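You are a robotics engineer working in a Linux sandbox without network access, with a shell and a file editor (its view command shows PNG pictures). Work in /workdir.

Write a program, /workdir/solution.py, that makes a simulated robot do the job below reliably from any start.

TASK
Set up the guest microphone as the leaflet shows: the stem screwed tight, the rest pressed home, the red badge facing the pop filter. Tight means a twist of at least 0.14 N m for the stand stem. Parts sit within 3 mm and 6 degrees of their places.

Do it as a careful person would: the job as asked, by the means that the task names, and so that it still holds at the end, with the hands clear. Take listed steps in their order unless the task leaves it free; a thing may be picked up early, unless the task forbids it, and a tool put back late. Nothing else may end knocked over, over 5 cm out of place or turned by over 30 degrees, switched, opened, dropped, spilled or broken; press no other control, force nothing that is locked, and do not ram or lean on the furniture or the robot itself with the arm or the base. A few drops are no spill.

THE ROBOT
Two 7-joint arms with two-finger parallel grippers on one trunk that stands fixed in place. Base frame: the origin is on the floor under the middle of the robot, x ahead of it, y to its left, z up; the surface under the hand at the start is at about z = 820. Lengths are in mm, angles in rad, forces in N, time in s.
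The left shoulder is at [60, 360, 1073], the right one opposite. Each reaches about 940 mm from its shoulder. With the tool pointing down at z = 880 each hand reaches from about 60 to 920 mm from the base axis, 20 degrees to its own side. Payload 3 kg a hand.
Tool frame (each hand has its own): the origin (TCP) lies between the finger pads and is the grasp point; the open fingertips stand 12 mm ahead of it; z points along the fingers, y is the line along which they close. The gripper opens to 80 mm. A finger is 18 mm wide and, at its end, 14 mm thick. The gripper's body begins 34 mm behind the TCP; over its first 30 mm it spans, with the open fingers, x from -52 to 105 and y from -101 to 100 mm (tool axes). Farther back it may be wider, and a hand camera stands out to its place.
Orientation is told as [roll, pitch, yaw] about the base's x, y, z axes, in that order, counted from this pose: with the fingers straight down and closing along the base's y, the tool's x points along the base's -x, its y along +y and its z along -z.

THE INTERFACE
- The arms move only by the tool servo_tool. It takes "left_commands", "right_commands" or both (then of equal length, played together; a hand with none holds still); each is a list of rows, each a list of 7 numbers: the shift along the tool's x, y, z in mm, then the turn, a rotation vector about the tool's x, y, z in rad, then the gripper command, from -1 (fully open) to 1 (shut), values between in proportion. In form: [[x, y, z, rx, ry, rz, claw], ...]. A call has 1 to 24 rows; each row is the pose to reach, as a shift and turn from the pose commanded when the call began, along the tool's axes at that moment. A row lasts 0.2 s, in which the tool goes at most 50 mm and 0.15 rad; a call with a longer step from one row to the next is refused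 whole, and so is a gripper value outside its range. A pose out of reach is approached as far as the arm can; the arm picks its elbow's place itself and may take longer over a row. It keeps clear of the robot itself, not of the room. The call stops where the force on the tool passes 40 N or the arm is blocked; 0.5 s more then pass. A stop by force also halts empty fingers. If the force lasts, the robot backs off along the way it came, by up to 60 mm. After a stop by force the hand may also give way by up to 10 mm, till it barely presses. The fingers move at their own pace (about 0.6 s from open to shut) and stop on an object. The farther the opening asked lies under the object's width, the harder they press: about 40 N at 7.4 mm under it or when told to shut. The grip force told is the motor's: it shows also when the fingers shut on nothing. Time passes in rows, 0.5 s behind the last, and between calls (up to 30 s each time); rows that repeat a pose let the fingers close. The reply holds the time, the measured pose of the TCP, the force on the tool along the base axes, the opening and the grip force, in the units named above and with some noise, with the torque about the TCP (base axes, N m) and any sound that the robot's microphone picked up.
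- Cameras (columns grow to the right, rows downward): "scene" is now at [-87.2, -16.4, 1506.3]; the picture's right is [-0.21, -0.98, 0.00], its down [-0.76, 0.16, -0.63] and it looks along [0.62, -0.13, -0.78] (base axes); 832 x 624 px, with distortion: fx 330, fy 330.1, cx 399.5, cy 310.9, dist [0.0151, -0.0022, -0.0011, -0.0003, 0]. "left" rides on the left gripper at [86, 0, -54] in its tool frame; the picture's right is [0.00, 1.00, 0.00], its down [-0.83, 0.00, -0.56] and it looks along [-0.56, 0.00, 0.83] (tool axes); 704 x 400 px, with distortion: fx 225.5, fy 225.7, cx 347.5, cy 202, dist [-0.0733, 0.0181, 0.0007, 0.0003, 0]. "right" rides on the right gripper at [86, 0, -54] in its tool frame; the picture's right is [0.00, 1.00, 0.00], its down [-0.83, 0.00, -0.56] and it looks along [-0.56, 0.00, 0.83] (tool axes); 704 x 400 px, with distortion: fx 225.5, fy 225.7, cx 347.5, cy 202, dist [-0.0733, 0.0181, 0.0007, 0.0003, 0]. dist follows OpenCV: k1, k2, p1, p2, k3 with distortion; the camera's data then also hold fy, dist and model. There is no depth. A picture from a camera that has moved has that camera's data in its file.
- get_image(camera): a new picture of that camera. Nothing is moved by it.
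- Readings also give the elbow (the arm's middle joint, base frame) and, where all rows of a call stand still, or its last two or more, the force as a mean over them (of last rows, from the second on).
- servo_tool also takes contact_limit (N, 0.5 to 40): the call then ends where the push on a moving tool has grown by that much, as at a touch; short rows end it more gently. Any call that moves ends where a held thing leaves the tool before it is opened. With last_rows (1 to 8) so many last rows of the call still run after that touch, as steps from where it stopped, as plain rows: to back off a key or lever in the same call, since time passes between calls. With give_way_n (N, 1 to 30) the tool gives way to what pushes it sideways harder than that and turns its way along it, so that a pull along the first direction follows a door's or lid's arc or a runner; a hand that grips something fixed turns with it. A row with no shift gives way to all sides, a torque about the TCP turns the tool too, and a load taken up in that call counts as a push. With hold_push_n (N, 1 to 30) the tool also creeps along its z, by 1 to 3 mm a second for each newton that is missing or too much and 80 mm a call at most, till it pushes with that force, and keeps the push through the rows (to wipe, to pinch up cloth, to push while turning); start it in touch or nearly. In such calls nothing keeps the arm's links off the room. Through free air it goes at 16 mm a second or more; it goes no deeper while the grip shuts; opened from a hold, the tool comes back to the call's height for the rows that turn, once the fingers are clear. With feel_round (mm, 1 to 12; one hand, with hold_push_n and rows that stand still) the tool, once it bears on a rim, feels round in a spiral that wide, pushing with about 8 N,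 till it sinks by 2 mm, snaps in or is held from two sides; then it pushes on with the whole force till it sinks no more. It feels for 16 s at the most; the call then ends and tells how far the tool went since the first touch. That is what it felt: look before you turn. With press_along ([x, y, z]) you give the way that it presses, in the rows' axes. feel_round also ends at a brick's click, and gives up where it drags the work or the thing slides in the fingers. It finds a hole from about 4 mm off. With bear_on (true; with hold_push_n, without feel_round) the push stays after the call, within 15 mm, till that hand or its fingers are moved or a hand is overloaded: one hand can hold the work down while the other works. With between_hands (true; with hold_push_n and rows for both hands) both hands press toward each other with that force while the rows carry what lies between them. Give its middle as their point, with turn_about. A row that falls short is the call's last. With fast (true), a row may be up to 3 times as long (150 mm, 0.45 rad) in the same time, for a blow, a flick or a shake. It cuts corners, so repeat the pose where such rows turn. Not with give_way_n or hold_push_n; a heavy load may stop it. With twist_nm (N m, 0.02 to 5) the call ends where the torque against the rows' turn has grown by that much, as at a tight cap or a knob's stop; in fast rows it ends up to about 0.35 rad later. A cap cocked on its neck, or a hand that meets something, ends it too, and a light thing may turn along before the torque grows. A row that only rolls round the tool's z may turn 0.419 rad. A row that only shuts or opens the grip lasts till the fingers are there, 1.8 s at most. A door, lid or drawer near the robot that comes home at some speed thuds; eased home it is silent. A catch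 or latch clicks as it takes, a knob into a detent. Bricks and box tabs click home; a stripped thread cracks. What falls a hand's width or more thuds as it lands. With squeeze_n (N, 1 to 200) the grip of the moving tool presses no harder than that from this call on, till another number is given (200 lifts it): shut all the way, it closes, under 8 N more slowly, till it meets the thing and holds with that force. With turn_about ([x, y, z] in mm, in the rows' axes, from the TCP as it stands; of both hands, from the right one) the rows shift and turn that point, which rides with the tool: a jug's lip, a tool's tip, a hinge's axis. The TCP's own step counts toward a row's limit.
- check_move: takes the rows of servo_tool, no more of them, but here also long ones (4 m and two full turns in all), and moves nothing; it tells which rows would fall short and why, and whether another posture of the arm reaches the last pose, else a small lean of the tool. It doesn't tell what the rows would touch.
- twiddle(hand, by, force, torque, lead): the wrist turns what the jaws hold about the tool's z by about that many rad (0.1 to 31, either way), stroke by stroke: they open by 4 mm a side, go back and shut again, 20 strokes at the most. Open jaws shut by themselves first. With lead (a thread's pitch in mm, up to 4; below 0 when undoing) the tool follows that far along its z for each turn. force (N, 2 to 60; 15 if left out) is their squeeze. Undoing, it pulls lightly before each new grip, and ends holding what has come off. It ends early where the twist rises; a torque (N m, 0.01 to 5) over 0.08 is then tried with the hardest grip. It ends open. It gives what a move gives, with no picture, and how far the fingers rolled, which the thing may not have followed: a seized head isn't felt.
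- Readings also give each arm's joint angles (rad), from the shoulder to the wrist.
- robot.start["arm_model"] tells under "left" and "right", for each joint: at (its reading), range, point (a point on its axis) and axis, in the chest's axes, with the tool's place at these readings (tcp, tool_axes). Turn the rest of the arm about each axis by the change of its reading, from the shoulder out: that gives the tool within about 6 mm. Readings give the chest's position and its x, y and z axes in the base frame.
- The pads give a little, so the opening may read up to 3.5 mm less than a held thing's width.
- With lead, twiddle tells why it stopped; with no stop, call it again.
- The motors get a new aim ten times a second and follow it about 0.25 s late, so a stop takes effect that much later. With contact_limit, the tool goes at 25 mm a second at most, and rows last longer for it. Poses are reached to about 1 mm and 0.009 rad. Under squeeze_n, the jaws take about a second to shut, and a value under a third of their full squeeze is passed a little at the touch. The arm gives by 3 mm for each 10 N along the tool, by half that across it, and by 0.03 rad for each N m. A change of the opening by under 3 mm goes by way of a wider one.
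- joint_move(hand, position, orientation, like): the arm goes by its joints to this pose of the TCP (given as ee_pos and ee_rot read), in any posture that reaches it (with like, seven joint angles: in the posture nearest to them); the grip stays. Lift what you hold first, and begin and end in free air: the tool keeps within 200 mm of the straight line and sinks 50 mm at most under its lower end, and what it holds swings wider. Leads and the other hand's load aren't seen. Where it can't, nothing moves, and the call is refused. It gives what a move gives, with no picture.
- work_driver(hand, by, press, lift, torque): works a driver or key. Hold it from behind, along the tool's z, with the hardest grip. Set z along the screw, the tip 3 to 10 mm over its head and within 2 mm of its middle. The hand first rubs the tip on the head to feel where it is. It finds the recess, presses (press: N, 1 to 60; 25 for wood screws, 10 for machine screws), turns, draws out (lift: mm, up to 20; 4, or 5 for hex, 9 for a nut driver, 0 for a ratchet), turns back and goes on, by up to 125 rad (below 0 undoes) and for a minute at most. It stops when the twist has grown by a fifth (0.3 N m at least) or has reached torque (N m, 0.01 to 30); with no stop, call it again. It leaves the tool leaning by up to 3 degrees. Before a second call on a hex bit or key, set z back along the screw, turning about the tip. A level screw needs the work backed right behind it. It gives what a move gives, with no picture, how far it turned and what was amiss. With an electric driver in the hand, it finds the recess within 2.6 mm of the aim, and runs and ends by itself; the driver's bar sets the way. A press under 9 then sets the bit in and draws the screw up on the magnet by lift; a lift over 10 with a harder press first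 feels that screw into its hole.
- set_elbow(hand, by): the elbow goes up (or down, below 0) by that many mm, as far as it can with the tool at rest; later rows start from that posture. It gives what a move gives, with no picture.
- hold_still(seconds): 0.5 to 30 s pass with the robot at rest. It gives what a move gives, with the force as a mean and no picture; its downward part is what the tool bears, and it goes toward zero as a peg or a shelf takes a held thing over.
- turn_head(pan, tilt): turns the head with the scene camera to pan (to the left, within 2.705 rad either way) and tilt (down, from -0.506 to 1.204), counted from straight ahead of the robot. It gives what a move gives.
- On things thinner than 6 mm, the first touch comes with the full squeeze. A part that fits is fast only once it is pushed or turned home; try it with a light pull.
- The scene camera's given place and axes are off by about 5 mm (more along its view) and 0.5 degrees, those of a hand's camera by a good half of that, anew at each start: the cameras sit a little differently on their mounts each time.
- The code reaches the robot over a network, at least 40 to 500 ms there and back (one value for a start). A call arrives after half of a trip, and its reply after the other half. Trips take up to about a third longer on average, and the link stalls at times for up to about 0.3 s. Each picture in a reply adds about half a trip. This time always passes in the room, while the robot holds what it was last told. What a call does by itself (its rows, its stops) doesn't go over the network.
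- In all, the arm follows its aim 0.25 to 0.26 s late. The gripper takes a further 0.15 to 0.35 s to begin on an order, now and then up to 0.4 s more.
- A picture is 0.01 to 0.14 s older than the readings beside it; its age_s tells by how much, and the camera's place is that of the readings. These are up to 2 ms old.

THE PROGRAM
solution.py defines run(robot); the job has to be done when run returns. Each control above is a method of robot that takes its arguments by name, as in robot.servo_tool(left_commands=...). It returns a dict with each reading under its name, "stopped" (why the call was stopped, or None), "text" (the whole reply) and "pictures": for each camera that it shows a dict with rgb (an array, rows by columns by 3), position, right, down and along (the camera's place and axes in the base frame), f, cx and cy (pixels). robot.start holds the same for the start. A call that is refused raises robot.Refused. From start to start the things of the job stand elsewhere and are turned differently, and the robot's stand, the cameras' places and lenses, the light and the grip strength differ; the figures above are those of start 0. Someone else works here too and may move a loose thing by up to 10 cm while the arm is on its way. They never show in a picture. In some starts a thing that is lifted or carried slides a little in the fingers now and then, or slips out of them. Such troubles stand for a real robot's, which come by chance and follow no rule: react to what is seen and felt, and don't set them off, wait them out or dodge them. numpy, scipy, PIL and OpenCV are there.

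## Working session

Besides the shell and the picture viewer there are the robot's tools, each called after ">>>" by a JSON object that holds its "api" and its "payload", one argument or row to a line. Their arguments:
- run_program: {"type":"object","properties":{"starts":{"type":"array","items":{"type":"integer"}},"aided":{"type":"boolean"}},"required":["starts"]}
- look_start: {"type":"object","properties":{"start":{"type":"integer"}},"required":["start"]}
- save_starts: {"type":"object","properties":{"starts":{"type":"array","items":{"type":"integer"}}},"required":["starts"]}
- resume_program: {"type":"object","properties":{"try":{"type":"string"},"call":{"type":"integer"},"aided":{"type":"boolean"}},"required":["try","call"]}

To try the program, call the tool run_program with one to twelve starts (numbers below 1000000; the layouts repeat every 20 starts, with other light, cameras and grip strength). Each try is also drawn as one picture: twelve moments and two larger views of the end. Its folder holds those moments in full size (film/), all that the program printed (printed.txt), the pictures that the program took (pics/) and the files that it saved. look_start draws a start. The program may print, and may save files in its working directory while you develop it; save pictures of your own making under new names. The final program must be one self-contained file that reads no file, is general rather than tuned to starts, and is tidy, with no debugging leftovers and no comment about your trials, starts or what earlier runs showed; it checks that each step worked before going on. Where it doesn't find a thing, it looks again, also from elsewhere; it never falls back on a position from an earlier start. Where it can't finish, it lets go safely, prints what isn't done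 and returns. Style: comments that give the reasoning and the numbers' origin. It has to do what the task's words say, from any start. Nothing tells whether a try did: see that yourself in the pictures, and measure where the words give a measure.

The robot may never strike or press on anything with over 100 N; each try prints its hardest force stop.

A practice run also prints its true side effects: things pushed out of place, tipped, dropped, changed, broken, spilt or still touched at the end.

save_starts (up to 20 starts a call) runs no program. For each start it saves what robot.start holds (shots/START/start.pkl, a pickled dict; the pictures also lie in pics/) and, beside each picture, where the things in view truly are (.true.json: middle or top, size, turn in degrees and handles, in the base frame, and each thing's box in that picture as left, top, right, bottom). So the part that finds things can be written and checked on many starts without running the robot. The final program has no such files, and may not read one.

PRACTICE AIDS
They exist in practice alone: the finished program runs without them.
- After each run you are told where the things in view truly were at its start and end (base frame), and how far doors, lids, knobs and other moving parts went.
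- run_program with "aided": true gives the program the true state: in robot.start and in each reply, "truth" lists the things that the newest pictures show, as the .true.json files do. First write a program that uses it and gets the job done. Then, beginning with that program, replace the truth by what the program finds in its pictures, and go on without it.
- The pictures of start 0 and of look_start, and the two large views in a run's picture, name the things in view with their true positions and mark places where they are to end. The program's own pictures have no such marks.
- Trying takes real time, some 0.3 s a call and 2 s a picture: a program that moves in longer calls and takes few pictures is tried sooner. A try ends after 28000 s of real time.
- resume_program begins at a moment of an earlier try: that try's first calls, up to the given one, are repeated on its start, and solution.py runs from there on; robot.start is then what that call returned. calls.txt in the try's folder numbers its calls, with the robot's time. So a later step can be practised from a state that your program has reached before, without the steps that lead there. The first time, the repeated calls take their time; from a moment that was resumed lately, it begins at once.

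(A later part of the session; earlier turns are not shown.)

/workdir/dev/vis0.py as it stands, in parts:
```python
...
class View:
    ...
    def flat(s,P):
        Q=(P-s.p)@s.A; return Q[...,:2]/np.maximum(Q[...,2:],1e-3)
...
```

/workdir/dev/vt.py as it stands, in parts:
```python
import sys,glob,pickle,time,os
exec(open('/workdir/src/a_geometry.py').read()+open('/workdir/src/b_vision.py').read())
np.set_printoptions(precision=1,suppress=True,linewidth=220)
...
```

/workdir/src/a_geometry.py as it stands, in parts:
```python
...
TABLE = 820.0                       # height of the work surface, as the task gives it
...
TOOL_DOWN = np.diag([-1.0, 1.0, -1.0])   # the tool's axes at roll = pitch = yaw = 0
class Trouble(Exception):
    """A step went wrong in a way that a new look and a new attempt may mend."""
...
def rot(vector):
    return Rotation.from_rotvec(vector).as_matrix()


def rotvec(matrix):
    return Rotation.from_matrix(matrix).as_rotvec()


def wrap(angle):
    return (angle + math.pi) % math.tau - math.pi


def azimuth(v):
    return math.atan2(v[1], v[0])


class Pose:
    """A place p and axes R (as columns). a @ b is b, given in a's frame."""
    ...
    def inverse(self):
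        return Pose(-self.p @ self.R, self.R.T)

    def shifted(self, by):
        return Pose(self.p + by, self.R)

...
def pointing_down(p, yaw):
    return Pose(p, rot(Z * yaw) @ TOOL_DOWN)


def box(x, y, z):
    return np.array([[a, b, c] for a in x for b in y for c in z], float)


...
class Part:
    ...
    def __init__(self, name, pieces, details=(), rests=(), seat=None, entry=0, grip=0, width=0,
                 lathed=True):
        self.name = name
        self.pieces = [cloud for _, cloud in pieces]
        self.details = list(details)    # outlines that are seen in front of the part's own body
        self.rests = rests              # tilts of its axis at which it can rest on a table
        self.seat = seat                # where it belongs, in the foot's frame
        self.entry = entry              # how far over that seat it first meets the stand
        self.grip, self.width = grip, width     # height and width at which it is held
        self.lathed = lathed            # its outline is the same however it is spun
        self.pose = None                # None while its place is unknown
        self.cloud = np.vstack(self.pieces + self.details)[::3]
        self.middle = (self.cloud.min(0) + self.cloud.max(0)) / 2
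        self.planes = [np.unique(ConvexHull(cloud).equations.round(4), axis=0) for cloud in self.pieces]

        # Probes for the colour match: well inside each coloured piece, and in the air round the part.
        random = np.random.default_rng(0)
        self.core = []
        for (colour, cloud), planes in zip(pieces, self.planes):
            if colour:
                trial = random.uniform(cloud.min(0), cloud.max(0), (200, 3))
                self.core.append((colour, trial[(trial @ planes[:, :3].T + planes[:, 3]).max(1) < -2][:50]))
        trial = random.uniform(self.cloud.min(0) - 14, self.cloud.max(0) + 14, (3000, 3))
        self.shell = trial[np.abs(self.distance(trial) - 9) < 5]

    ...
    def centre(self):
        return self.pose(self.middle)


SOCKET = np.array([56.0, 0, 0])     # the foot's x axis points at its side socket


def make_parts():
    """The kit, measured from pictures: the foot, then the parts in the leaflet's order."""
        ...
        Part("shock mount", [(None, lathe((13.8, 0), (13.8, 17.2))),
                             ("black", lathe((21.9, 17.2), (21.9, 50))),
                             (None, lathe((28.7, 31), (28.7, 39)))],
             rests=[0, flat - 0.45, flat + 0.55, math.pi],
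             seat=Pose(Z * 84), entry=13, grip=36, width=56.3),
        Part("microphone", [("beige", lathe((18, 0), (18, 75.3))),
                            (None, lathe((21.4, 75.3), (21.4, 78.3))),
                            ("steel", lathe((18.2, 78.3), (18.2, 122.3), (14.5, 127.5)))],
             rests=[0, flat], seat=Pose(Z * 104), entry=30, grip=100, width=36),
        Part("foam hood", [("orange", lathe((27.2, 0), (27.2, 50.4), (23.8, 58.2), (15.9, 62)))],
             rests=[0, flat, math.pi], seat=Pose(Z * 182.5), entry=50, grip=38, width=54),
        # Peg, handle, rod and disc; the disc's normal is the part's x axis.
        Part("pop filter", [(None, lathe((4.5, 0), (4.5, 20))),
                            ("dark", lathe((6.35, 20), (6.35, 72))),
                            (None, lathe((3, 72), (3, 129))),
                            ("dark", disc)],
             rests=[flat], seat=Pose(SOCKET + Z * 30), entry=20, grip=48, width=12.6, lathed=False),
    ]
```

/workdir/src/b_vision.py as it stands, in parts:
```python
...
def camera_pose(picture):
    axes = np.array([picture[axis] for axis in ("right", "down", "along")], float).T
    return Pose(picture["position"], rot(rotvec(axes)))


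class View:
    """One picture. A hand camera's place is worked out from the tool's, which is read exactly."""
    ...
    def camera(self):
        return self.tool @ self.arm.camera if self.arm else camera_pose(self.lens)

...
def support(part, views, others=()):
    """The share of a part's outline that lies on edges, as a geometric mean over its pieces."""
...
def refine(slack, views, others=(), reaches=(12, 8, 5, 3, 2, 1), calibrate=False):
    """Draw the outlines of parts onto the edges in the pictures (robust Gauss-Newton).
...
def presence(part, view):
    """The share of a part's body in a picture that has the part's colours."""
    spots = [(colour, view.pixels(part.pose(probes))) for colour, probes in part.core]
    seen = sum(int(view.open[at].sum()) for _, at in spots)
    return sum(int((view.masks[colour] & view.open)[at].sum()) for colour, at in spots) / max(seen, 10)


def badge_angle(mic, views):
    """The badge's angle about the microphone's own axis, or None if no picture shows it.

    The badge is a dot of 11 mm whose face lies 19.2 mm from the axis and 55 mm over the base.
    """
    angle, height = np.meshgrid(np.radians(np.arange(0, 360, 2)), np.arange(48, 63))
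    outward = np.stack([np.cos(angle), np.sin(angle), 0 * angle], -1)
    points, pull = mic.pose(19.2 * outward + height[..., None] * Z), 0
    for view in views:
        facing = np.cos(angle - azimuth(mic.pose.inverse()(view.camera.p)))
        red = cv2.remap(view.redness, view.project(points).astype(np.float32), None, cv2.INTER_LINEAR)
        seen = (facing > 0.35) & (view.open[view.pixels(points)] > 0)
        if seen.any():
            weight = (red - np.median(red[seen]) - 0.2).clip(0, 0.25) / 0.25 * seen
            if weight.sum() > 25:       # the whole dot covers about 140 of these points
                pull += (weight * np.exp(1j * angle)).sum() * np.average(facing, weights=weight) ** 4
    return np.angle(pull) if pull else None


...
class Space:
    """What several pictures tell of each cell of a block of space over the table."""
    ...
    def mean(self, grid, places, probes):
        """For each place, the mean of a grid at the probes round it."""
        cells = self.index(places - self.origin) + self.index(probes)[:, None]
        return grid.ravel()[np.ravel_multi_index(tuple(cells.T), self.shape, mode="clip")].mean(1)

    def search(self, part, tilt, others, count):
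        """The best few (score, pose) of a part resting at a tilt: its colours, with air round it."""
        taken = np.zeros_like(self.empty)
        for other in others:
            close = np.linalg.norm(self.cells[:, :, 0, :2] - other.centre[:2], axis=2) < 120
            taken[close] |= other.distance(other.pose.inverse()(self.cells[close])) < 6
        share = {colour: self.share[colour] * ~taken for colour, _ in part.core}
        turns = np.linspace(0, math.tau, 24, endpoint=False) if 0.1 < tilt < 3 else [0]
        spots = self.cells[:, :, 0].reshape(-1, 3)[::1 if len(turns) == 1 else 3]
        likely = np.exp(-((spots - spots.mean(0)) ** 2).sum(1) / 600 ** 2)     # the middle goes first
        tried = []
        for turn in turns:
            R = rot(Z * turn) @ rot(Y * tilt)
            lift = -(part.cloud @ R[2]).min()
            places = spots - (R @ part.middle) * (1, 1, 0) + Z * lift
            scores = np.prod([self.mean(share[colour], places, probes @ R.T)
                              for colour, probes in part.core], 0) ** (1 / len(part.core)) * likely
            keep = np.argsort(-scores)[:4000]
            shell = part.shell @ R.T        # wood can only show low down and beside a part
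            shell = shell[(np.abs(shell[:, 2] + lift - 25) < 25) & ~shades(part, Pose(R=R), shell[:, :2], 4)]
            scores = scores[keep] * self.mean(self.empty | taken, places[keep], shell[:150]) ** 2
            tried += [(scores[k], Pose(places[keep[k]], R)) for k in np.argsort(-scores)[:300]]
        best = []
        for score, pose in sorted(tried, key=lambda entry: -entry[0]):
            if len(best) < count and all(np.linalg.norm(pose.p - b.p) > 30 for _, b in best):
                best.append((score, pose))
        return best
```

```bash
cd /workdir; python3 - <<'E'
s=open('src/b_vision.py').read()
s=s.replace('''(red - np.median(red[seen]) - 0.2).clip(0, 0.25) / 0.25 * seen''','''(red - np.median(red[seen]) - 0.15).clip(0, 0.2) / 0.2 * seen''').replace("if weight.sum() > 25: ","if weight.sum() > 15: ")
open('src/b_vision.py','w').write(s)
s=open('src/a_geometry.py').read()
s=s.replace("                 lathed=True):","                 symmetry=0, lathed=True):")
s=s.replace("        self.lathed = lathed ","        self.symmetry = symmetry        # how many spins about its axis are right there; 0 for all\n        self.lathed = lathed ")
s=s.replace("entry=30, grip=100, width=36),","entry=30, grip=100, width=36, symmetry=1),").replace("entry=20, grip=48, width=12.6, lathed=False),","entry=20, grip=48, width=12.6,\n             symmetry=2, lathed=False),")
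s=s.replace('''        return self.pose(self.middle)
''','''        return self.pose(self.middle)

    def misspin(self, spin):
        """How far a spin about its axis is from one that is right for its seat."""
        return abs(wrap(spin * self.symmetry)) / max(self.symmetry, 1)
''')
open('src/a_geometry.py','w').write(s)
E
cat > src/c_arm.py <<'E'


# -------------------------------------------------------------------------- arms

class Arm:
    """One arm with its gripper and its camera. It keeps the latest readings."""

    ROLL = 2.55     # how far the last joint may be from the middle of its range, with a reserve

    def __init__(self, robot, name):
        self.robot, self.name = robot, name
        self.side = 1 if name == "left" else -1
        self.shoulder = np.array([60.0, 360 * self.side, 1073])
        self.claw = -1.0
        self.part = self.grasp = None       # what it holds, and that part's pose in the tool frame
        self.read(robot.start)
        self.camera = self.pose.inverse() @ camera_pose(robot.start["pictures"][name])

    def read(self, reply):
        turn = Rotation.from_euler("xyz", reply[f"{self.name}_ee_rot"]).as_matrix()
        self.pose = Pose(reply[f"{self.name}_ee_pos"], turn @ TOOL_DOWN)
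        self.width = reply[f"{self.name}_grip_width"]
        self.squeeze = reply[f"{self.name}_gripper_force"]
        self.force = np.array(reply[f"{self.name}_ft_force"])
        self.wrist = reply[f"{self.name}_joint angles"][6] + math.pi / 4
        if self.part:
            self.part.pose = self.pose @ self.grasp
        return reply

    def spare_reach(self, pose):
        """The wrist lies 210 mm behind the TCP and gets about 800 mm from the shoulder."""
        return 803 - np.linalg.norm(pose(-210 * Z) - self.shoulder)

    def turn_to(self, goal):
        """The lean and the roll that lead to a pose, and where they leave the last joint."""
        turn = self.pose.R.T @ goal.R
        roll = math.atan2(turn[1, 0] - turn[0, 1], turn[0, 0] + turn[1, 1])
        lean = rotvec(turn @ rot(-Z * roll))
        sweep = azimuth(goal.p - self.shoulder) - azimuth(self.pose.p - self.shoulder)
        ways = [roll, roll - math.tau, roll + math.tau] if abs(roll) > 0.5 else [roll]
        roll = min(ways, key=lambda way: abs(self.wrist - self.side * (way + sweep)))
        return lean, roll, self.wrist - self.side * (roll + sweep)

    def path(self, start, goal, step):
        """Poses on a straight line from a point to a goal, turning evenly from the present axes."""
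        lean, roll, _ = self.turn_to(goal)
        count = math.ceil(max(1, math.dist(start, goal.p) / step, math.hypot(*lean, roll) / 0.14))
        return [Pose(start + (goal.p - start) * t, self.pose.R @ rot(lean * t) @ rot(Z * roll * t))
                for t in np.arange(1, count + 1) / count]

    def rows(self, poses):
        steps = [self.pose.inverse() @ pose for pose in poses]
        return {f"{self.name}_commands": [[*map(float, [*s.p, *rotvec(s.R)]), self.claw] for s in steps]}

    def servo(self, poses, **options):
        reply = self.read(self.robot.servo_tool(**self.rows(poses), **options))
        # The pads give, so the opening may read 3.5 mm under a held thing's width.
        if self.part and (self.squeeze < 5 or abs(self.width - self.part.width) > 3.6):
            raise Trouble(f"the {self.part.name} is not firmly in the fingers")
        return reply

    def advance(self, goal, step, **options):
        """Go straight toward a pose; the last reply tells whether something stopped the tool."""
        for _ in range(10):
            poses = self.path(self.pose.p, goal, step)
            reply = self.servo(poses[:20], **options)
            if reply["stopped"] or len(poses) <= 20:
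                break
        return reply

    def move(self, goal, step=40, **options):
        reply = self.advance(goal, step, **options)
        if reply["stopped"]:
            raise Trouble(f"the {self.name} hand was stopped on its way")

    def settle(self, goal):
        """Take out the millimetre or so by which a move misses its goal."""
        for _ in range(3):
            miss = math.dist(self.pose.p, goal.p)
            if miss < 0.4 and np.linalg.norm(rotvec(self.pose.R.T @ goal.R)) < 0.005:
                return
            self.move(goal, 10)
        if math.dist(self.pose.p, goal.p) > 3:
            raise Trouble(f"the {self.name} hand does not reach its goal")

    def press(self, force, rows, **options):
        """Push straight down; the tool creeps till it bears with that force."""
        down = [float(c) for c in -self.pose.R[2]]
        return self.servo([self.pose] * rows, hold_push_n=force, press_along=down, **options)

    def open(self, width):
        """Set the jaws' opening; 0 shuts them."""
        self.part = None
        self.claw = float(1 - min(width, 80) / 40)
        self.servo([self.pose])

    def take(self, part):
        """Shut the jaws on a part, which they centre between them."""
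        self.open(0)
        grasp = self.pose.inverse() @ part.pose
        self.part, self.grasp = part, grasp.shifted(-Y * grasp(Z * part.grip)[1])

    def look(self):
        return View(self.robot.get_image(camera=self.name)["pictures"][self.name], self)
E
cat > src/d_bench.py <<'E'


# --------------------------------------------------------------------- the bench

# How far a part's pose may be off (three shifts, three turns), by what carries the part.
ON_TABLE = np.array([6, 6, 0.3, 0.005, 0.005, 0.15])
ON_STAND = np.array([3, 3, 4, 0.05, 0.05, 0.15])
IN_HAND = np.array([1, 1, 2, 0.015, 0.015, 0.1])


class Bench:
    """What is known of the work place: where the parts are, and where the hands have room."""

    def __init__(self):
        self.parts = make_parts()
        self.foot = self.parts[0]
        self.home = []              # the parts that are fitted
        self.back = math.inf        # x of the leaflet's lower edge

    @property
    def known(self):
        return [part for part in self.parts if part.pose]

    def seat(self, part, spin=0.0, height=0.0):
        return self.foot.pose @ part.seat @ Pose(Z * height, rot(Z * spin))

    def offset(self, part):
        """A part's pose counted from its seat."""
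        return self.seat(part).inverse() @ part.pose

    def slack(self, part):
        return ON_TABLE if part.pose(part.cloud)[:, 2].min() < TABLE + 3 else ON_STAND

    def refit(self, parts, views, reaches=(8, 5, 3, 2, 1), calibrate=False):
        """Refine the poses of parts. What is fitted goes along with the foot."""
        refine({part: self.slack(part) for part in parts}, views, self.known, reaches, calibrate)
        for part in self.home:
            part.pose = self.seat(part)

    def choose(self, part, poses, views):
        """Give a part the best of some poses, if the pictures bear one out.

        Right poses have 50 to 90 % of their outline on edges, wrong ones under 45 %.
        """
        best = 0.45, None
        for part.pose in poses:
            refine({part: self.slack(part)}, views, self.known)
            best = max(best, (support(part, views, self.known), part.pose), key=lambda entry: entry[0])
            if best[0] > 0.66:
                break
        part.pose = best[1]

    def find_foot(self, views):
        """Find the foot and its socket, and calibrate the hand cameras on it."""
        foot, near = self.foot, self.foot.pose.p[:2]
        space = Space(views, near - 150, near + 150, 32)
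        for pose in space.search(foot, 0, [], 3):
            foot.pose = Pose(pose.p, foot.pose.R)
            self.refit([foot], views, (12, 8, 5, 3), calibrate=True)
            fits = []
            for foot.pose in [foot.pose @ Pose(R=rot(Z * spin)) for spin in np.radians(range(0, 360, 3))]:
                fits.append((support(foot, views, self.known), foot.pose))
            foot.pose = max(fits, key=lambda entry: entry[0])[1]
            self.refit([foot], views, (4, 2, 1, 1), calibrate=True)
            if support(foot, views, self.known) > 0.5:
                return
        foot.pose = None
        raise Trouble("the foot was not found")

    def find_parts(self, views):
        """Find the loose parts: where they were, upright elsewhere, or fallen over."""
        centre = self.foot.pose.p[:2]
        space = Space(views, centre - (200, 350), centre + (180, 430), 144)
        loose = [part for part in self.parts[1:] if part not in self.home]
        for part in loose:
            if part.pose:
                self.choose(part, [part.pose], views)
        # Plain, bulky things go first, so that they are not taken for the small shiny stem.
        for part in sorted(loose, key=lambda part: -part.width):
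            if not part.pose:
                others = self.known
                self.choose(part, (pose for tilt in part.rests
                                   for pose in space.search(part, tilt, others, 5)), views)
        self.refit([self.foot] + [part for part in loose if part.pose], views, (4, 2, 1, 1), calibrate=True)
        self.back = space.far_edge(centre[1])

    def clearance(self, arm, pose, ignore=None, loaded=True):
        """The least gap between the hand at a pose, with what it holds, and everything else."""
        things = np.vstack([part.pose(part.cloud) for part in self.known if part not in (arm.part, ignore)])
        jaw = max(arm.width, opening(ignore) if ignore else 0) / 2
        # The gripper's body as the task gives it, the wrist behind it, then pads and shanks.
        boxes = [box((-52, 105), (-101, 101), (-110, -34)), box((-55, 55), (-55, 55), (-300, -110))]
        boxes += [box((-12, 12), (side * jaw, side * (jaw + thick)), along)
                  for side in (1, -1) for thick, along in ((16, (-12, 13)), (32, (-34, -12)))]
        local, gaps = pose.inverse()(things), []
        for corners in boxes:
            outside = np.abs(local - corners.mean(0)) - np.ptp(corners, axis=0) / 2
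            gaps.append((np.linalg.norm(outside.clip(0), axis=1) + outside.max(1).clip(None, 0)).min())
        points = pose(np.vstack(boxes[:2]))
        if arm.part and loaded:
            load = (pose @ arm.grasp)(arm.part.cloud)
            gaps.append(cKDTree(things).query(load)[0].min())
            points = np.vstack([points, load])
        # The leaflet leans back by 28 degrees, and from z = 1280 up a shelf overhangs it.
        x, _, z = points.T
        wall = np.where(z > 1280, self.back + 15, self.back - 12 + (z - TABLE) / 2)
        return min(*gaps, (wall - x).min(), z.min() - TABLE)

    def merit(self, arm, pose, ignore=None):
        """How well a tool pose serves: room and reach first, then a camera that looks ahead."""
        shortfall = (min(0, arm.spare_reach(pose.shifted(Z * 60)))
                     + 100 * min(0, arm.ROLL - abs(arm.turn_to(pose)[2])))
        ahead = (pose @ arm.camera).R[0, 2]
        return min(self.clearance(arm, pose, ignore, loaded=False), 20) + 3 * shortfall + 8 * ahead

    def route(self, arm, goal):
        """Up, across and down: the lowest way that keeps 15 mm from everything."""
        best = 0, None
        for up, down in sorted(itertools.product(range(0, 300, 30), repeat=2), key=lambda h: 1.1 * h[0] + h[1]):
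            start, end, least = arm.pose.shifted(Z * up), goal.shifted(Z * down), 15
            for pose in [start, end] + arm.path(start.p, end, 20):
                least = min(least, self.clearance(arm, pose), max(14 + arm.spare_reach(pose) / 5, 1)
                            if arm.spare_reach(pose) < 0 else 15)
                if least <= best[0]:
                    break
            else:
                best = least, [start] * (up > 0) + [end] + [goal] * (down > 0)
                if least == 15:
                    break
        if not best[1]:
            raise Trouble(f"no free way for the {arm.name} hand")
        return best[1]


def opening(part):
    """The jaws' opening for going round a part."""
    return min(part.width + 28, 80)
E
python3 - <<'E'
s=open('/workdir/src/b_vision.py').read()
s=s.replace('''    def search(self, part, tilt, others, count):
        """The best few (score, pose) of a part''','''    def far_edge(self, y):
        """The x up to which the table is bare, about a given y."""
        strip = np.abs(self.cells[0, :, 0, 1] - y) < 120
        return np.median((self.cells[:, strip, 0, 0] * self.empty[:, strip, 0]).max(0))

    def search(self, part, tilt, others, count):
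        """The best few poses of a part''')
s=s.replace('''        for score, pose in sorted(tried, key=lambda entry: -entry[0]):
            if len(best) < count and all(np.linalg.norm(pose.p - b.p) > 30 for _, b in best):
                best.append((score, pose))
''','''        for _, pose in sorted(tried, key=lambda entry: -entry[0]):
            if len(best) < count and all(math.dist(pose.p, other.p) > 30 for other in best):
                best.append(pose)
''')
open('/workdir/src/b_vision.py','w').write(s)
E
cat > src/e_job.py <<'E'


# ----------------------------------------------------------------------- the job

class Job:
    def __init__(self, robot):
        self.robot, self.bench = robot, Bench()
        self.left, self.right = self.arms = Arm(robot, "left"), Arm(robot, "right")
        self.foot, self.stem, self.mount, self.mic, self.hood, self.filter = self.bench.parts
        self.origin = None      # the tool's pose when it took hold of the part now in hand

    # Getting about and looking.

    def travel(self, arm, goal):
        if self.foot.pose:
            for other in self.arms:
                if other is not arm and goal.p[1] != 380 * arm.side:
                    self.park(other)
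        for pose in self.bench.route(arm, goal) if self.foot.pose else [goal]:
            arm.move(pose)

    def park(self, arm):
        """High up on its own side, clear of the kit, the other arm and the scene camera's view."""
        goal = pointing_down([380, 380 * arm.side, 1140], 0)
        if math.dist(arm.pose.p, goal.p) > 10:
            self.travel(arm, goal)

    def look_from(self, arm, pose):
        """Take a picture from a pose, or from the nearest one with room and within reach."""
        for _ in range(30):
            if arm.spare_reach(pose) < 15:
                inward = (arm.shoulder - pose.p) * (1, 1, 0)
                pose = pose.shifted(10 * inward / np.linalg.norm(inward))
            elif self.bench.clearance(arm, pose) < 20:
                pose = pose.shifted((-3, 0, 10))
        self.travel(arm, pose)
        return arm.look()

    def look_round(self, arm, part, bearing):
        """A picture of a part on or near the stand from outside and above, 50 degrees down."""
        point = (self.foot if part is self.filter else part).pose.p * (1, 1, 0)
        point += 50 * np.array([math.cos(bearing), math.sin(bearing), 0])
        return self.look_from(arm, pointing_down(point + Z * (part.pose(part.cloud)[:, 2].max() + 35),
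                                                 bearing - math.pi))

    def survey(self, attempt):
        """Find the kit afresh, from three places with each hand. Each attempt uses other places."""
        for arm in self.arms:
            self.park(arm)
            arm.open(80)
        if not self.foot.pose:
            if attempt:
                self.robot.turn_head(pan=0.25 * math.sin(2 * attempt), tilt=0.8)
            views = [View(self.robot.get_image(camera="scene")["pictures"]["scene"])]
            views += [arm.look() for arm in self.arms if attempt % 2]
            pose = Space(views, (250, -500), (950, 500), 32).search(self.foot, 0, [], 1)[0]
            self.foot.pose = Pose(pose.p, rot(Z * math.pi))
        views = []
        for arm in self.arms:
            for x, y, z, yaw in ((-50, 200, 1090, -1.0), (-60, 0, 1070, 0.25), (-10, 10, 990, -1.4)):
                place = self.foot.pose.p * (1, 1, 0) + (x, y * arm.side + 40 * math.sin(2 * attempt), z)
                views.append(self.look_from(arm, pointing_down(place, yaw * arm.side + 0.4 * math.sin(attempt))))
        self.bench.find_foot(views)
        self.bench.find_parts(views)

    def track(self, part, views):
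        """Update a part from close pictures; the last must show that it is still there."""
        self.bench.refit([part], views)
        # Outline and colour match add up to over 1 where the part is, and to under 0.6 where it was.
        if support(part, views[-1:], self.bench.known) + presence(part, views[-1]) < 0.75:
            raise Trouble(f"the {part.name} is not where it was")

    def find_badge(self, views):
        """Spin the microphone's frame so that its x axis points at the badge, if that shows."""
        angle = badge_angle(self.mic, views)
        if angle is not None:
            self.mic.pose = self.mic.pose @ Pose(R=rot(Z * angle))
        return angle is not None

    # Taking a part.

    def grasps(self, part):
        """Tool poses for holding a part, in the part's frame."""
        if part is self.filter:
            # Across the handle, camera toward the disc; 8 mm short, so that the tips clear the table.
            across = Pose((-8, 0, part.grip), np.array([Z, -Y, X]).T)
            return [Pose(R=rot(Z * spin)) @ across for spin in (0, math.pi)]
        return [pointing_down(Z * part.grip, yaw) for yaw in np.radians(range(0, 360, 6))]

    def pick(self, part):
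        bench = self.bench
        # The foot stands to the right of the middle. That suits the right arm from above, and the
        # left arm with the tool level (an arm's wrist locks when it points ahead on its own side).
        usual = self.left if part is self.filter else self.right
        arm, grasp = max(itertools.product(self.arms, self.grasps(part)), key=lambda option: (
            bench.merit(option[0], part.pose @ option[1], part) + 10 * (option[0] is usual)))
        if part is self.mic and abs(bench.offset(part).p[2]) > 20:
            for bearing in (math.pi, math.pi - 1.8, math.pi + 1.8):
                view = self.look_round(arm, part, bearing)
                self.track(part, [view])
                if self.find_badge([view]):
                    break
            else:
                part.pose = Pose(part.pose.p)       # it must be on the far side
            grasp = max(self.grasps(part), key=lambda g: bench.merit(arm, part.pose @ g, part))
        arm.open(opening(part))
        # Stop with the fingertips 25 mm short of the part, and look.
        short = Pose(Z * (grasp.inverse()(part.cloud)[:, 2].min() - 38))
        self.travel(arm, part.pose @ grasp @ short)
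        views = [arm.look()]
        self.track(part, views)
        arm.settle(part.pose @ grasp @ short)
        arm.move(part.pose @ grasp, 5, contact_limit=5)
        self.track(part, views + [arm.look()])
        arm.settle(part.pose @ grasp)
        self.origin = arm.pose
        arm.take(part)
        return arm

    # Fitting it.

    def measure_held(self, arm):
        """See where the held part and the foot are, both in one picture, so that errors cancel."""
        part, views, bench = arm.part, [arm.look()], self.bench
        bench.refit([self.foot], views)
        if support(self.foot, views, bench.known) < 0.4:
            raise Trouble("the foot is not where it was")
        # A part slides downward: now, or (the filter) toward the fingertips while it lay flat.
        fits = []
        for down, out in itertools.product((0, 4, 8, 12, 16), (0,) if part.lathed else (0, 4)):
            part.pose = (arm.pose @ arm.grasp.shifted(Z * out)).shifted(-Z * down)
            refine({part: IN_HAND}, views, bench.known, (3, 2, 1, 1))
            fits.append((support(part, views, bench.known) - 0.004 * (down + out), part.pose))
        fit, part.pose = max(fits, key=lambda entry: entry[0])
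        if fit < 0.4:
            raise Trouble(f"the {part.name} has shifted in the fingers")
        arm.grasp = arm.pose.inverse() @ part.pose

    def line_up(self, arm, spin):
        """Bring the held part to 6 mm over its seat's mouth, by sight."""
        for _ in range(3):
            self.measure_held(arm)
            goal = self.bench.seat(arm.part, spin, arm.part.entry + 6)
            miss = goal.inverse() @ arm.part.pose
            arm.settle(goal @ arm.grasp.inverse())
            if math.hypot(*miss.p[:2]) < 1 and abs(miss.p[2]) < 3:
                return

    def carry(self, arm):
        """Lift the held part and bring it over its seat. Returns its spin there."""
        part, bench = arm.part, self.bench
        seated = math.hypot(*bench.offset(part).p[:2]) < 10
        arm.move(arm.pose.shifted(Z * (25 + seated * max(0, part.entry - bench.offset(part).p[2]))))
        spin = max(np.radians(range(0, 360, 5)), key=lambda spin: (
            bench.merit(arm, bench.seat(part, spin) @ arm.grasp.inverse()) - 200 * part.misspin(spin)))
        goal = bench.seat(part, spin, part.entry + 22) @ arm.grasp.inverse()
        if part is self.stem:
            goal = pointing_down(goal.p, self.stroke(arm)[0])
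            spin = azimuth((bench.seat(part).inverse() @ goal @ arm.grasp).R[:, 0])
        if goal.tilt < 2.5 and not seated:
            # A level tool is turned beside the stand, and then comes in sideways.
            aside = goal.R[:, 1] * np.sign((arm.pose.p - goal.p) @ goal.R[:, 1])
            self.travel(arm, goal.shifted(150 * aside + Z * 30))
        self.travel(arm, goal)
        return spin

    def lower(self, arm):
        """Go down till the held part touches. Returns how far over its seat it is."""
        height = self.bench.offset(arm.part).p[2]
        arm.advance(arm.pose.shifted(-Z * (height + 3)), 3, contact_limit=4)
        return self.bench.offset(arm.part).p[2]

    def press_home(self, arm):
        part = arm.part
        self.lower(arm)
        arm.press(10, 12)
        if self.bench.offset(part).p[2] > part.entry / 2:
            arm.press(10, 3, feel_round=4)
        return self.bench.offset(part).p[2] < part.entry / 2

    def stroke(self, arm):
        """The yaw at which the longest free clockwise stroke round the stud starts, and its length."""
        point = self.bench.seat(self.stem)(Z * self.stem.grip)
        yaws = azimuth(point - arm.shoulder) - arm.side * math.pi / 4 + np.linspace(arm.ROLL, -arm.ROLL, 52)
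        room = np.array([min(self.bench.clearance(arm, pointing_down(point, yaw), self.stem, False), 8)
                         for yaw in yaws])
        # Strokes of 2.8 rad at the most; 1 mm of room is worth 1 rad of stroke.
        first, last = max(((a, b) for a in range(52) for b in range(a + 6, min(a + 29, 52))),
                          key=lambda ends: room[ends[0]:ends[1] + 1].min() + yaws[ends[0]] - yaws[ends[1]]
                          - 0.001 * abs(sum(ends) - 51))
        return yaws[first], yaws[first] - yaws[last]

    def start_thread(self, arm, feel):
        """Turn the stem on by part of a turn, and tell by a light pull whether it has taken."""
        self.lower(arm)
        if feel:
            arm.press(8, 3, feel_round=4)
        axis, length = self.stem.pose.p, self.stroke(arm)[1]
        arm.servo([arm.pose.turned(-Z * angle, axis) for angle in np.arange(0.14, length, 0.14)],
                  hold_push_n=6, press_along=[float(c) for c in -arm.pose.R[2]])
        return bool(arm.advance(arm.pose.shifted(Z * 7), 1, contact_limit=9)["stopped"])

    def screw(self, arm):
        """Screw the stem down, stroke by stroke, to 0.22 N m: half as much again as is asked."""
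        stem, turned = self.stem, 0
        arm.open(stem.width + 14)
        for count in itertools.count():
            yaw, length = self.stroke(arm)
            height = max(0, 5 - 1.5 * turned / math.tau)
            arm.move(pointing_down(self.bench.seat(stem, 0, height)(Z * stem.grip), yaw))
            if count % 3 == 0:
                self.bench.refit([self.foot], [arm.look()])
            arm.settle(pointing_down(self.bench.seat(stem, 0, height)(Z * stem.grip), yaw))
            reply = arm.read(self.robot.twiddle(hand=arm.name, by=float(length), force=20, torque=0.22, lead=1.5))
            turned += length
            if "rose to the torque asked" in reply["text"]:
                stem.pose = self.bench.seat(stem)
                return
            if "nothing" in reply["text"] or turned > 60:
                raise Trouble("the stem does not screw on")

    def withdraw(self, arm, part):
        """Open and draw back along the fingers till they are clear of a part."""
        arm.open(opening(part))
        depth = -arm.pose.inverse()(part.pose(part.cloud))[:, 2].min()
        arm.move(arm.pose @ Pose(-Z * (depth + 35)))

    def inspect(self, arm, part):
        """Whether two pictures show the part well inside the task's 3 mm and 6 degrees."""
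        bench, front = self.bench, azimuth(self.foot.pose.R[:, 0])
        views = [self.look_round(arm, part, front + aside) for aside in (0.6, -0.6)]
        bench.refit([self.foot], views)
        bench.choose(part, [part.pose, bench.seat(part, azimuth(bench.offset(part).R[:, 0]))], views)
        if not part.pose:
            raise Trouble(f"the {part.name} is not on its seat")
        if part is self.mic and not self.find_badge(views):
            part.pose = bench.seat(part, math.pi)
        offset = bench.offset(part)
        return (np.linalg.norm(offset.p) < 2.5 and offset.tilt < 0.06
                and part.misspin(azimuth(offset.R[:, 0])) < 0.05)

    def fit(self, part):
        """One attempt at a step of the leaflet. Returns whether the part is home."""
        if not part.pose:
            raise Trouble(f"the {part.name} was not found")
        arm = self.pick(part)
        spin = self.carry(arm)
        for again in range(3):
            self.line_up(arm, spin)
            if self.start_thread(arm, again) if part is self.stem else self.press_home(arm):
                break
            arm.move(self.bench.seat(part, spin, part.entry + 10) @ arm.grasp.inverse())
        else:
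            raise Trouble(f"the {part.name} does not go in")
        if part is self.stem:
            self.screw(arm)
        self.withdraw(arm, part)
        return self.inspect(arm, part)

    def let_go(self):
        """Put back what is still held, open, and rise clear of whatever has dropped."""
        for arm in self.arms:
            part = arm.part
            if part and arm.squeeze > 5 and arm.width > 4:
                try:
                    arm.part = None
                    self.travel(arm, self.origin.shifted(Z * 60))
                    arm.advance(self.origin, 4, contact_limit=4)
                except Trouble:
                    pass
            if arm.pose.p[2] < 1100:
                arm.open(80)
                arm.advance(arm.pose @ Pose(-Z * 60), 20)
            if part:
                part.pose = None

    def work(self):
        stale, failures = True, 0
        for part in self.bench.parts[1:]:
            for _ in range(8):
                try:
                    if stale:
                        self.survey(failures)
                        stale = False
                    if self.fit(part):
                        self.bench.home.append(part)
                        break
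                except Trouble as trouble:
                    print(f"Trying again: {trouble}.")
                    stale, failures = True, failures + 1
                    self.let_go()
            else:
                return


def run(robot):
    job = Job(robot)
    try:
        job.work()
        for arm in job.arms:
            job.park(arm)
    except (Trouble, robot.Refused) as trouble:
        print(f"Stopped: {trouble}.")
    missing = [part.name for part in job.bench.parts[1:] if part not in job.bench.home]
    print("Not fitted: " + ", ".join(missing) + "." if missing else "The microphone is set up.")
E
cat > dev/tail.py <<'E'


# ================= development hooks (not in the final file) =================
import pickle, traceback, time as _time
np.set_printoptions(precision=1, suppress=True, linewidth=220)
_LOG=[]; _T={}; _OUT=open('trace.txt','w'); _NOW=[0.0]; _STACK=[]
_N={'foot':'microphone foot','stem':'stand stem','shock mount':'shock mount','microphone':'guest microphone','foam hood':'foam hood','pop filter':'pop filter'}
def _p(*a): print('%6.1f'%_NOW[0],' '*len(_STACK),*a,file=_OUT); _OUT.flush()
def _true(part):
    t=_T.get(_N[part.name]); return 'true %s yaw %s tilt %s z %s'%(t['centre'],t['yaw'],t['tilt'],t['foot_top_z']) if t else ''
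class _Robot:
    def __init__(s,r): s._r=r; s.n=0
    def __getattr__(s,k):
        f=getattr(s._r,k)
        if k in('start','Refused'): return f
        def g(**kw):
            r=f(**kw); s.n+=1; _NOW[0]=r.get('time',_NOW[0])
            for t in r.get('truth',[]): _T[t['name']]=t
            if k!='get_image':
                t=r['text'].split('\n'); ex=' '.join(l for l in t if not l.startswith(('left_','right_','chest','head','time','stops so far')) and 'joints allow' not in l)
                a='left' if 'left_commands' in kw or kw.get('hand')=='left' else 'right'
                o={q:v for q,v in kw.items() if not q.endswith('commands') and q not in('hand','press_along')}
                if ex.strip() or o: _p('#%d'%s.n,k,a,o,r.get(a+'_ee_pos'),'w',r.get(a+'_grip_width'),'g',r.get(a+'_gripper_force'),'F',r.get(a+'_ft_force'),'|',ex[:230].replace('the force on the tool changed by as much as was asked; the commanded pose now lies on the row\'s line, as far along as the tool got','touch'))
            return r
        return g
def _wrap(cls,name,after=None):
    f=getattr(cls,name)
    def g(self,*a,**k):
        _STACK.append(name); t0=_time.process_time()
        try: r=f(self,*a,**k)
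        finally: _STACK.pop()
        _p(name,*[getattr(x,'name','') for x in a],'#%d'%_JOB[0].robot.n,'cpu %.1f'%(_time.process_time()-t0),after(self,r,*a) if after else '')
        return r
    setattr(cls,name,g)
_JOB=[None]; _init=Job.__init__
def _i(self,robot): _init(self,robot); _JOB[0]=self
Job.__init__=_i
def _part(p):
    if not p.pose: return p.name+' NONE '+_true(p)
    return '%s at %s tilt %.1f spin %.1f %s'%(p.name,p.centre,math.degrees(p.pose.tilt),math.degrees(azimuth(p.pose.R[:,0])),_true(p))
def _off(j,p): o=j.bench.offset(p); return 'off %s tilt %.1f spin %.1f '%(o.p,math.degrees(o.tilt),math.degrees(azimuth(o.R[:,0])))
_look=Arm.look
def _l(self):
    v=_look(self); j=_JOB[0]; pic={k:x for k,x in v.lens.items() if k!='rgb'}; pic['png']=cv2.imencode('.png',v.lens['rgb'])[1]
    _LOG.append(dict(tag=' '.join(_STACK[-2:]),cam=self.name,pic=pic,p=self.pose.p,R=self.pose.R,width=self.width,truth=dict(_T),t=_NOW[0],camera=(self.camera.p,self.camera.R),
        parts=[p.pose and (p.pose.p,p.pose.R) for p in j.bench.parts],home=len(j.bench.home))); _p('look',len(_LOG)-1,self.name,self.pose.p)
    return v
Arm.look=_l
_wrap(Job,'survey',lambda j,r,*a:'back %.0f cams %s %s\n'%(j.bench.back-j.foot.pose.p[0],j.left.camera.p,j.right.camera.p)+'\n'.join('          '+_part(p) for p in j.bench.parts))
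_wrap(Job,'track',lambda j,r,p,v:_part(p)+' sup %.2f pres %.2f'%(support(p,v[-1:],j.bench.known),presence(p,v[-1])))
_wrap(Job,'pick',lambda j,r,p:'%s yaw %.0f w %.1f g %.0f clear %.0f'%(r.name,math.degrees(azimuth(-r.pose.R[:,0])),r.width,r.squeeze,j.bench.clearance(r,r.pose,loaded=False)))
_wrap(Job,'measure_held',lambda j,r,a:_off(j,a.part)+'in hand %s '%a.grasp(Z*a.part.grip)+_part(a.part))
_wrap(Job,'lower',lambda j,r,a:_off(j,a.part)+_true(a.part))
_wrap(Job,'press_home',lambda j,r,a:str(r)+' '+_off(j,a.part)+_true(a.part))
_wrap(Job,'start_thread',lambda j,r,a,f:str(r)+' '+_off(j,a.part)+_true(a.part))
_wrap(Job,'inspect',lambda j,r,a,p:str(r)+' '+_off(j,p)+_true(p)+' foot '+_true(j.foot))
for _n in('carry','screw','let_go'): _wrap(Job,_n)
_tr=Trouble.__init__
def _t(self,*a): Exception.__init__(self,*a); _p('TROUBLE',*a,'|',' ; '.join(p.name+' '+_true(p) for p in _JOB[0].bench.parts if p.name in a[0]))
Trouble.__init__=_t
_run=run
def run(robot):
    try: _run(_Robot(robot))
    except Exception: print(traceback.format_exc()[-700:])
    finally: pickle.dump(_LOG,open('log.pkl','wb'))
E
cat > dev/build.sh <<'E'
cd /workdir; cat src/*.py > dev/final.py; cp dev/final.py solution.py; [ "$1" = final ] || cat dev/tail.py >> solution.py; python3 -c "import solution" && wc -l solution.py; rm -rf __pycache__
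E
sh dev/build.sh
```

```text
1073 solution.py
```

>>> {"api": "run_program", "payload": {
  "starts": [108],
  "aided": true
}}

```text
start 108: the program ran to its end; ended at 532 s after 279 calls; force stops 0; side effects: none; picture: runs/022_start108/film.png
truly, at the start (base frame, mm): guest microphone middle [323.0, -276.0, 884.0], turned 1.0 degrees; stand stem middle [346.0, -170.0, 855.0], turned 120.0 degrees; shock mount middle [496.0, 68.0, 845.0], turned -64.0 degrees; foam hood middle [488.0, -203.0, 851.0], turned 97.0 degrees; pop filter middle [397.0, 190.0, 827.0], turned -96.0 degrees; on air switch middle [758.0, -415.0, 1120.0], turned to -0.0 degrees (shut 0.0, open 24.0); water jug middle [580.0, 330.0, 925.0], turned -90.0 degrees; leaflet middle [649.0, -65.0, 953.0], turned -90.0 degrees; microphone foot middle [420.0, -65.0, 845.0], turned -90.0 degrees; tumbler middle [650.0, 100.0, 1368.0], turned -90.0 degrees; tumbler middle [650.0, 200.0, 1368.0], turned -90.0 degrees; teaspoon middle [370.0, 320.0, 827.0], turned -5.0 degrees; spray bottle trigger middle [172.0, -545.0, 1045.0], turned to -0.0 degrees (shut 0.0, open 20.0); mug middle [265.0, -560.0, 867.0], turned 110.0 degrees; script sheet middle [405.0, -620.0, 820.0], its own corners [[319.0, -715.0, 820.0], [466.0, -733.0, 821.0], [491.0, -525.0, 820.0], [344.0, -507.0, 820.0]], 100% lying open; mug middle [380.0, 420.0, 867.0], turned 180.0 degrees
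truly, at the end (base frame, mm): guest microphone middle [419.0, -66.0, 988.0], turned -91.0 degrees; stand stem middle [419.0, -66.0, 882.0], turned -127.0 degrees; shock mount middle [419.0, -66.0, 929.0], turned -64.0 degrees; foam hood middle [419.0, -66.0, 1034.0], turned 28.0 degrees; pop filter middle [363.0, -66.0, 954.0], turned -90.0 degrees; mug middle [380.0, 420.0, 867.0], turned 180.0 degrees; water jug middle [580.0, 330.0, 925.0], turned -90.0 degrees; teaspoon middle [370.0, 320.0, 827.0], turned -5.0 degrees; mug middle [265.0, -560.0, 867.0], turned 110.0 degrees; spray bottle middle [135.0, -545.0, 955.0], turned -180.0 degrees; on air switch middle [758.0, -415.0, 1120.0], turned to -0.0 degrees (shut 0.0, open 24.0); kettle lid middle [611.0, 665.0, 1035.0], turned to -0.0 degrees (shut 0.0, open 82.0); mug middle [680.0, 370.0, 1369.0], turned 140.0 degrees; kettle switch middle [513.0, 613.0, 858.0], turned to 0.0 degrees (shut 0.0, open 14.0); tumbler middle [650.0, 200.0, 1368.0], turned -90.0 degrees; script sheet middle [405.0, -620.0, 820.0], its own corners [[319.0, -715.0, 820.0], [466.0, -733.0, 821.0], [491.0, -525.0, 820.0], [344.0, -507.0, 820.0]], 100% lying open
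truly, parts that move: on air switch turns from 0 (shut) to 24 (open) degrees: -0 at the start, -0 to -0 on the way, -0 at the end; spray bottle trigger turns from 0 (shut) to 20 (open) degrees: -0 at the start, -0 to -0 on the way, -0 at the end; kettle lid turns from 0 (shut) to 82 (open) degrees: -0 at the start, -0 to -0 on the way, -0 at the end; kettle switch turns from 0 (shut) to 14 (open) degrees: 0 at the start, 0 to 0 on the way, 0 at the end; cards drawer slides from 0 (shut) to 300 (open) mm: 0 at the start, 0 to 0 on the way, 0 at the end; cleaning drawer slides from 0 (shut) to 300 (open) mm: 0 at the start, 0 to 0 on the way, 0 at the end; stationery drawer slides from 0 (shut) to 300 (open) mm: 0 at the start, 0 to 0 on the way, 0 at the end
Trying again: the right hand was stopped on its way.
The microphone is set up.
```

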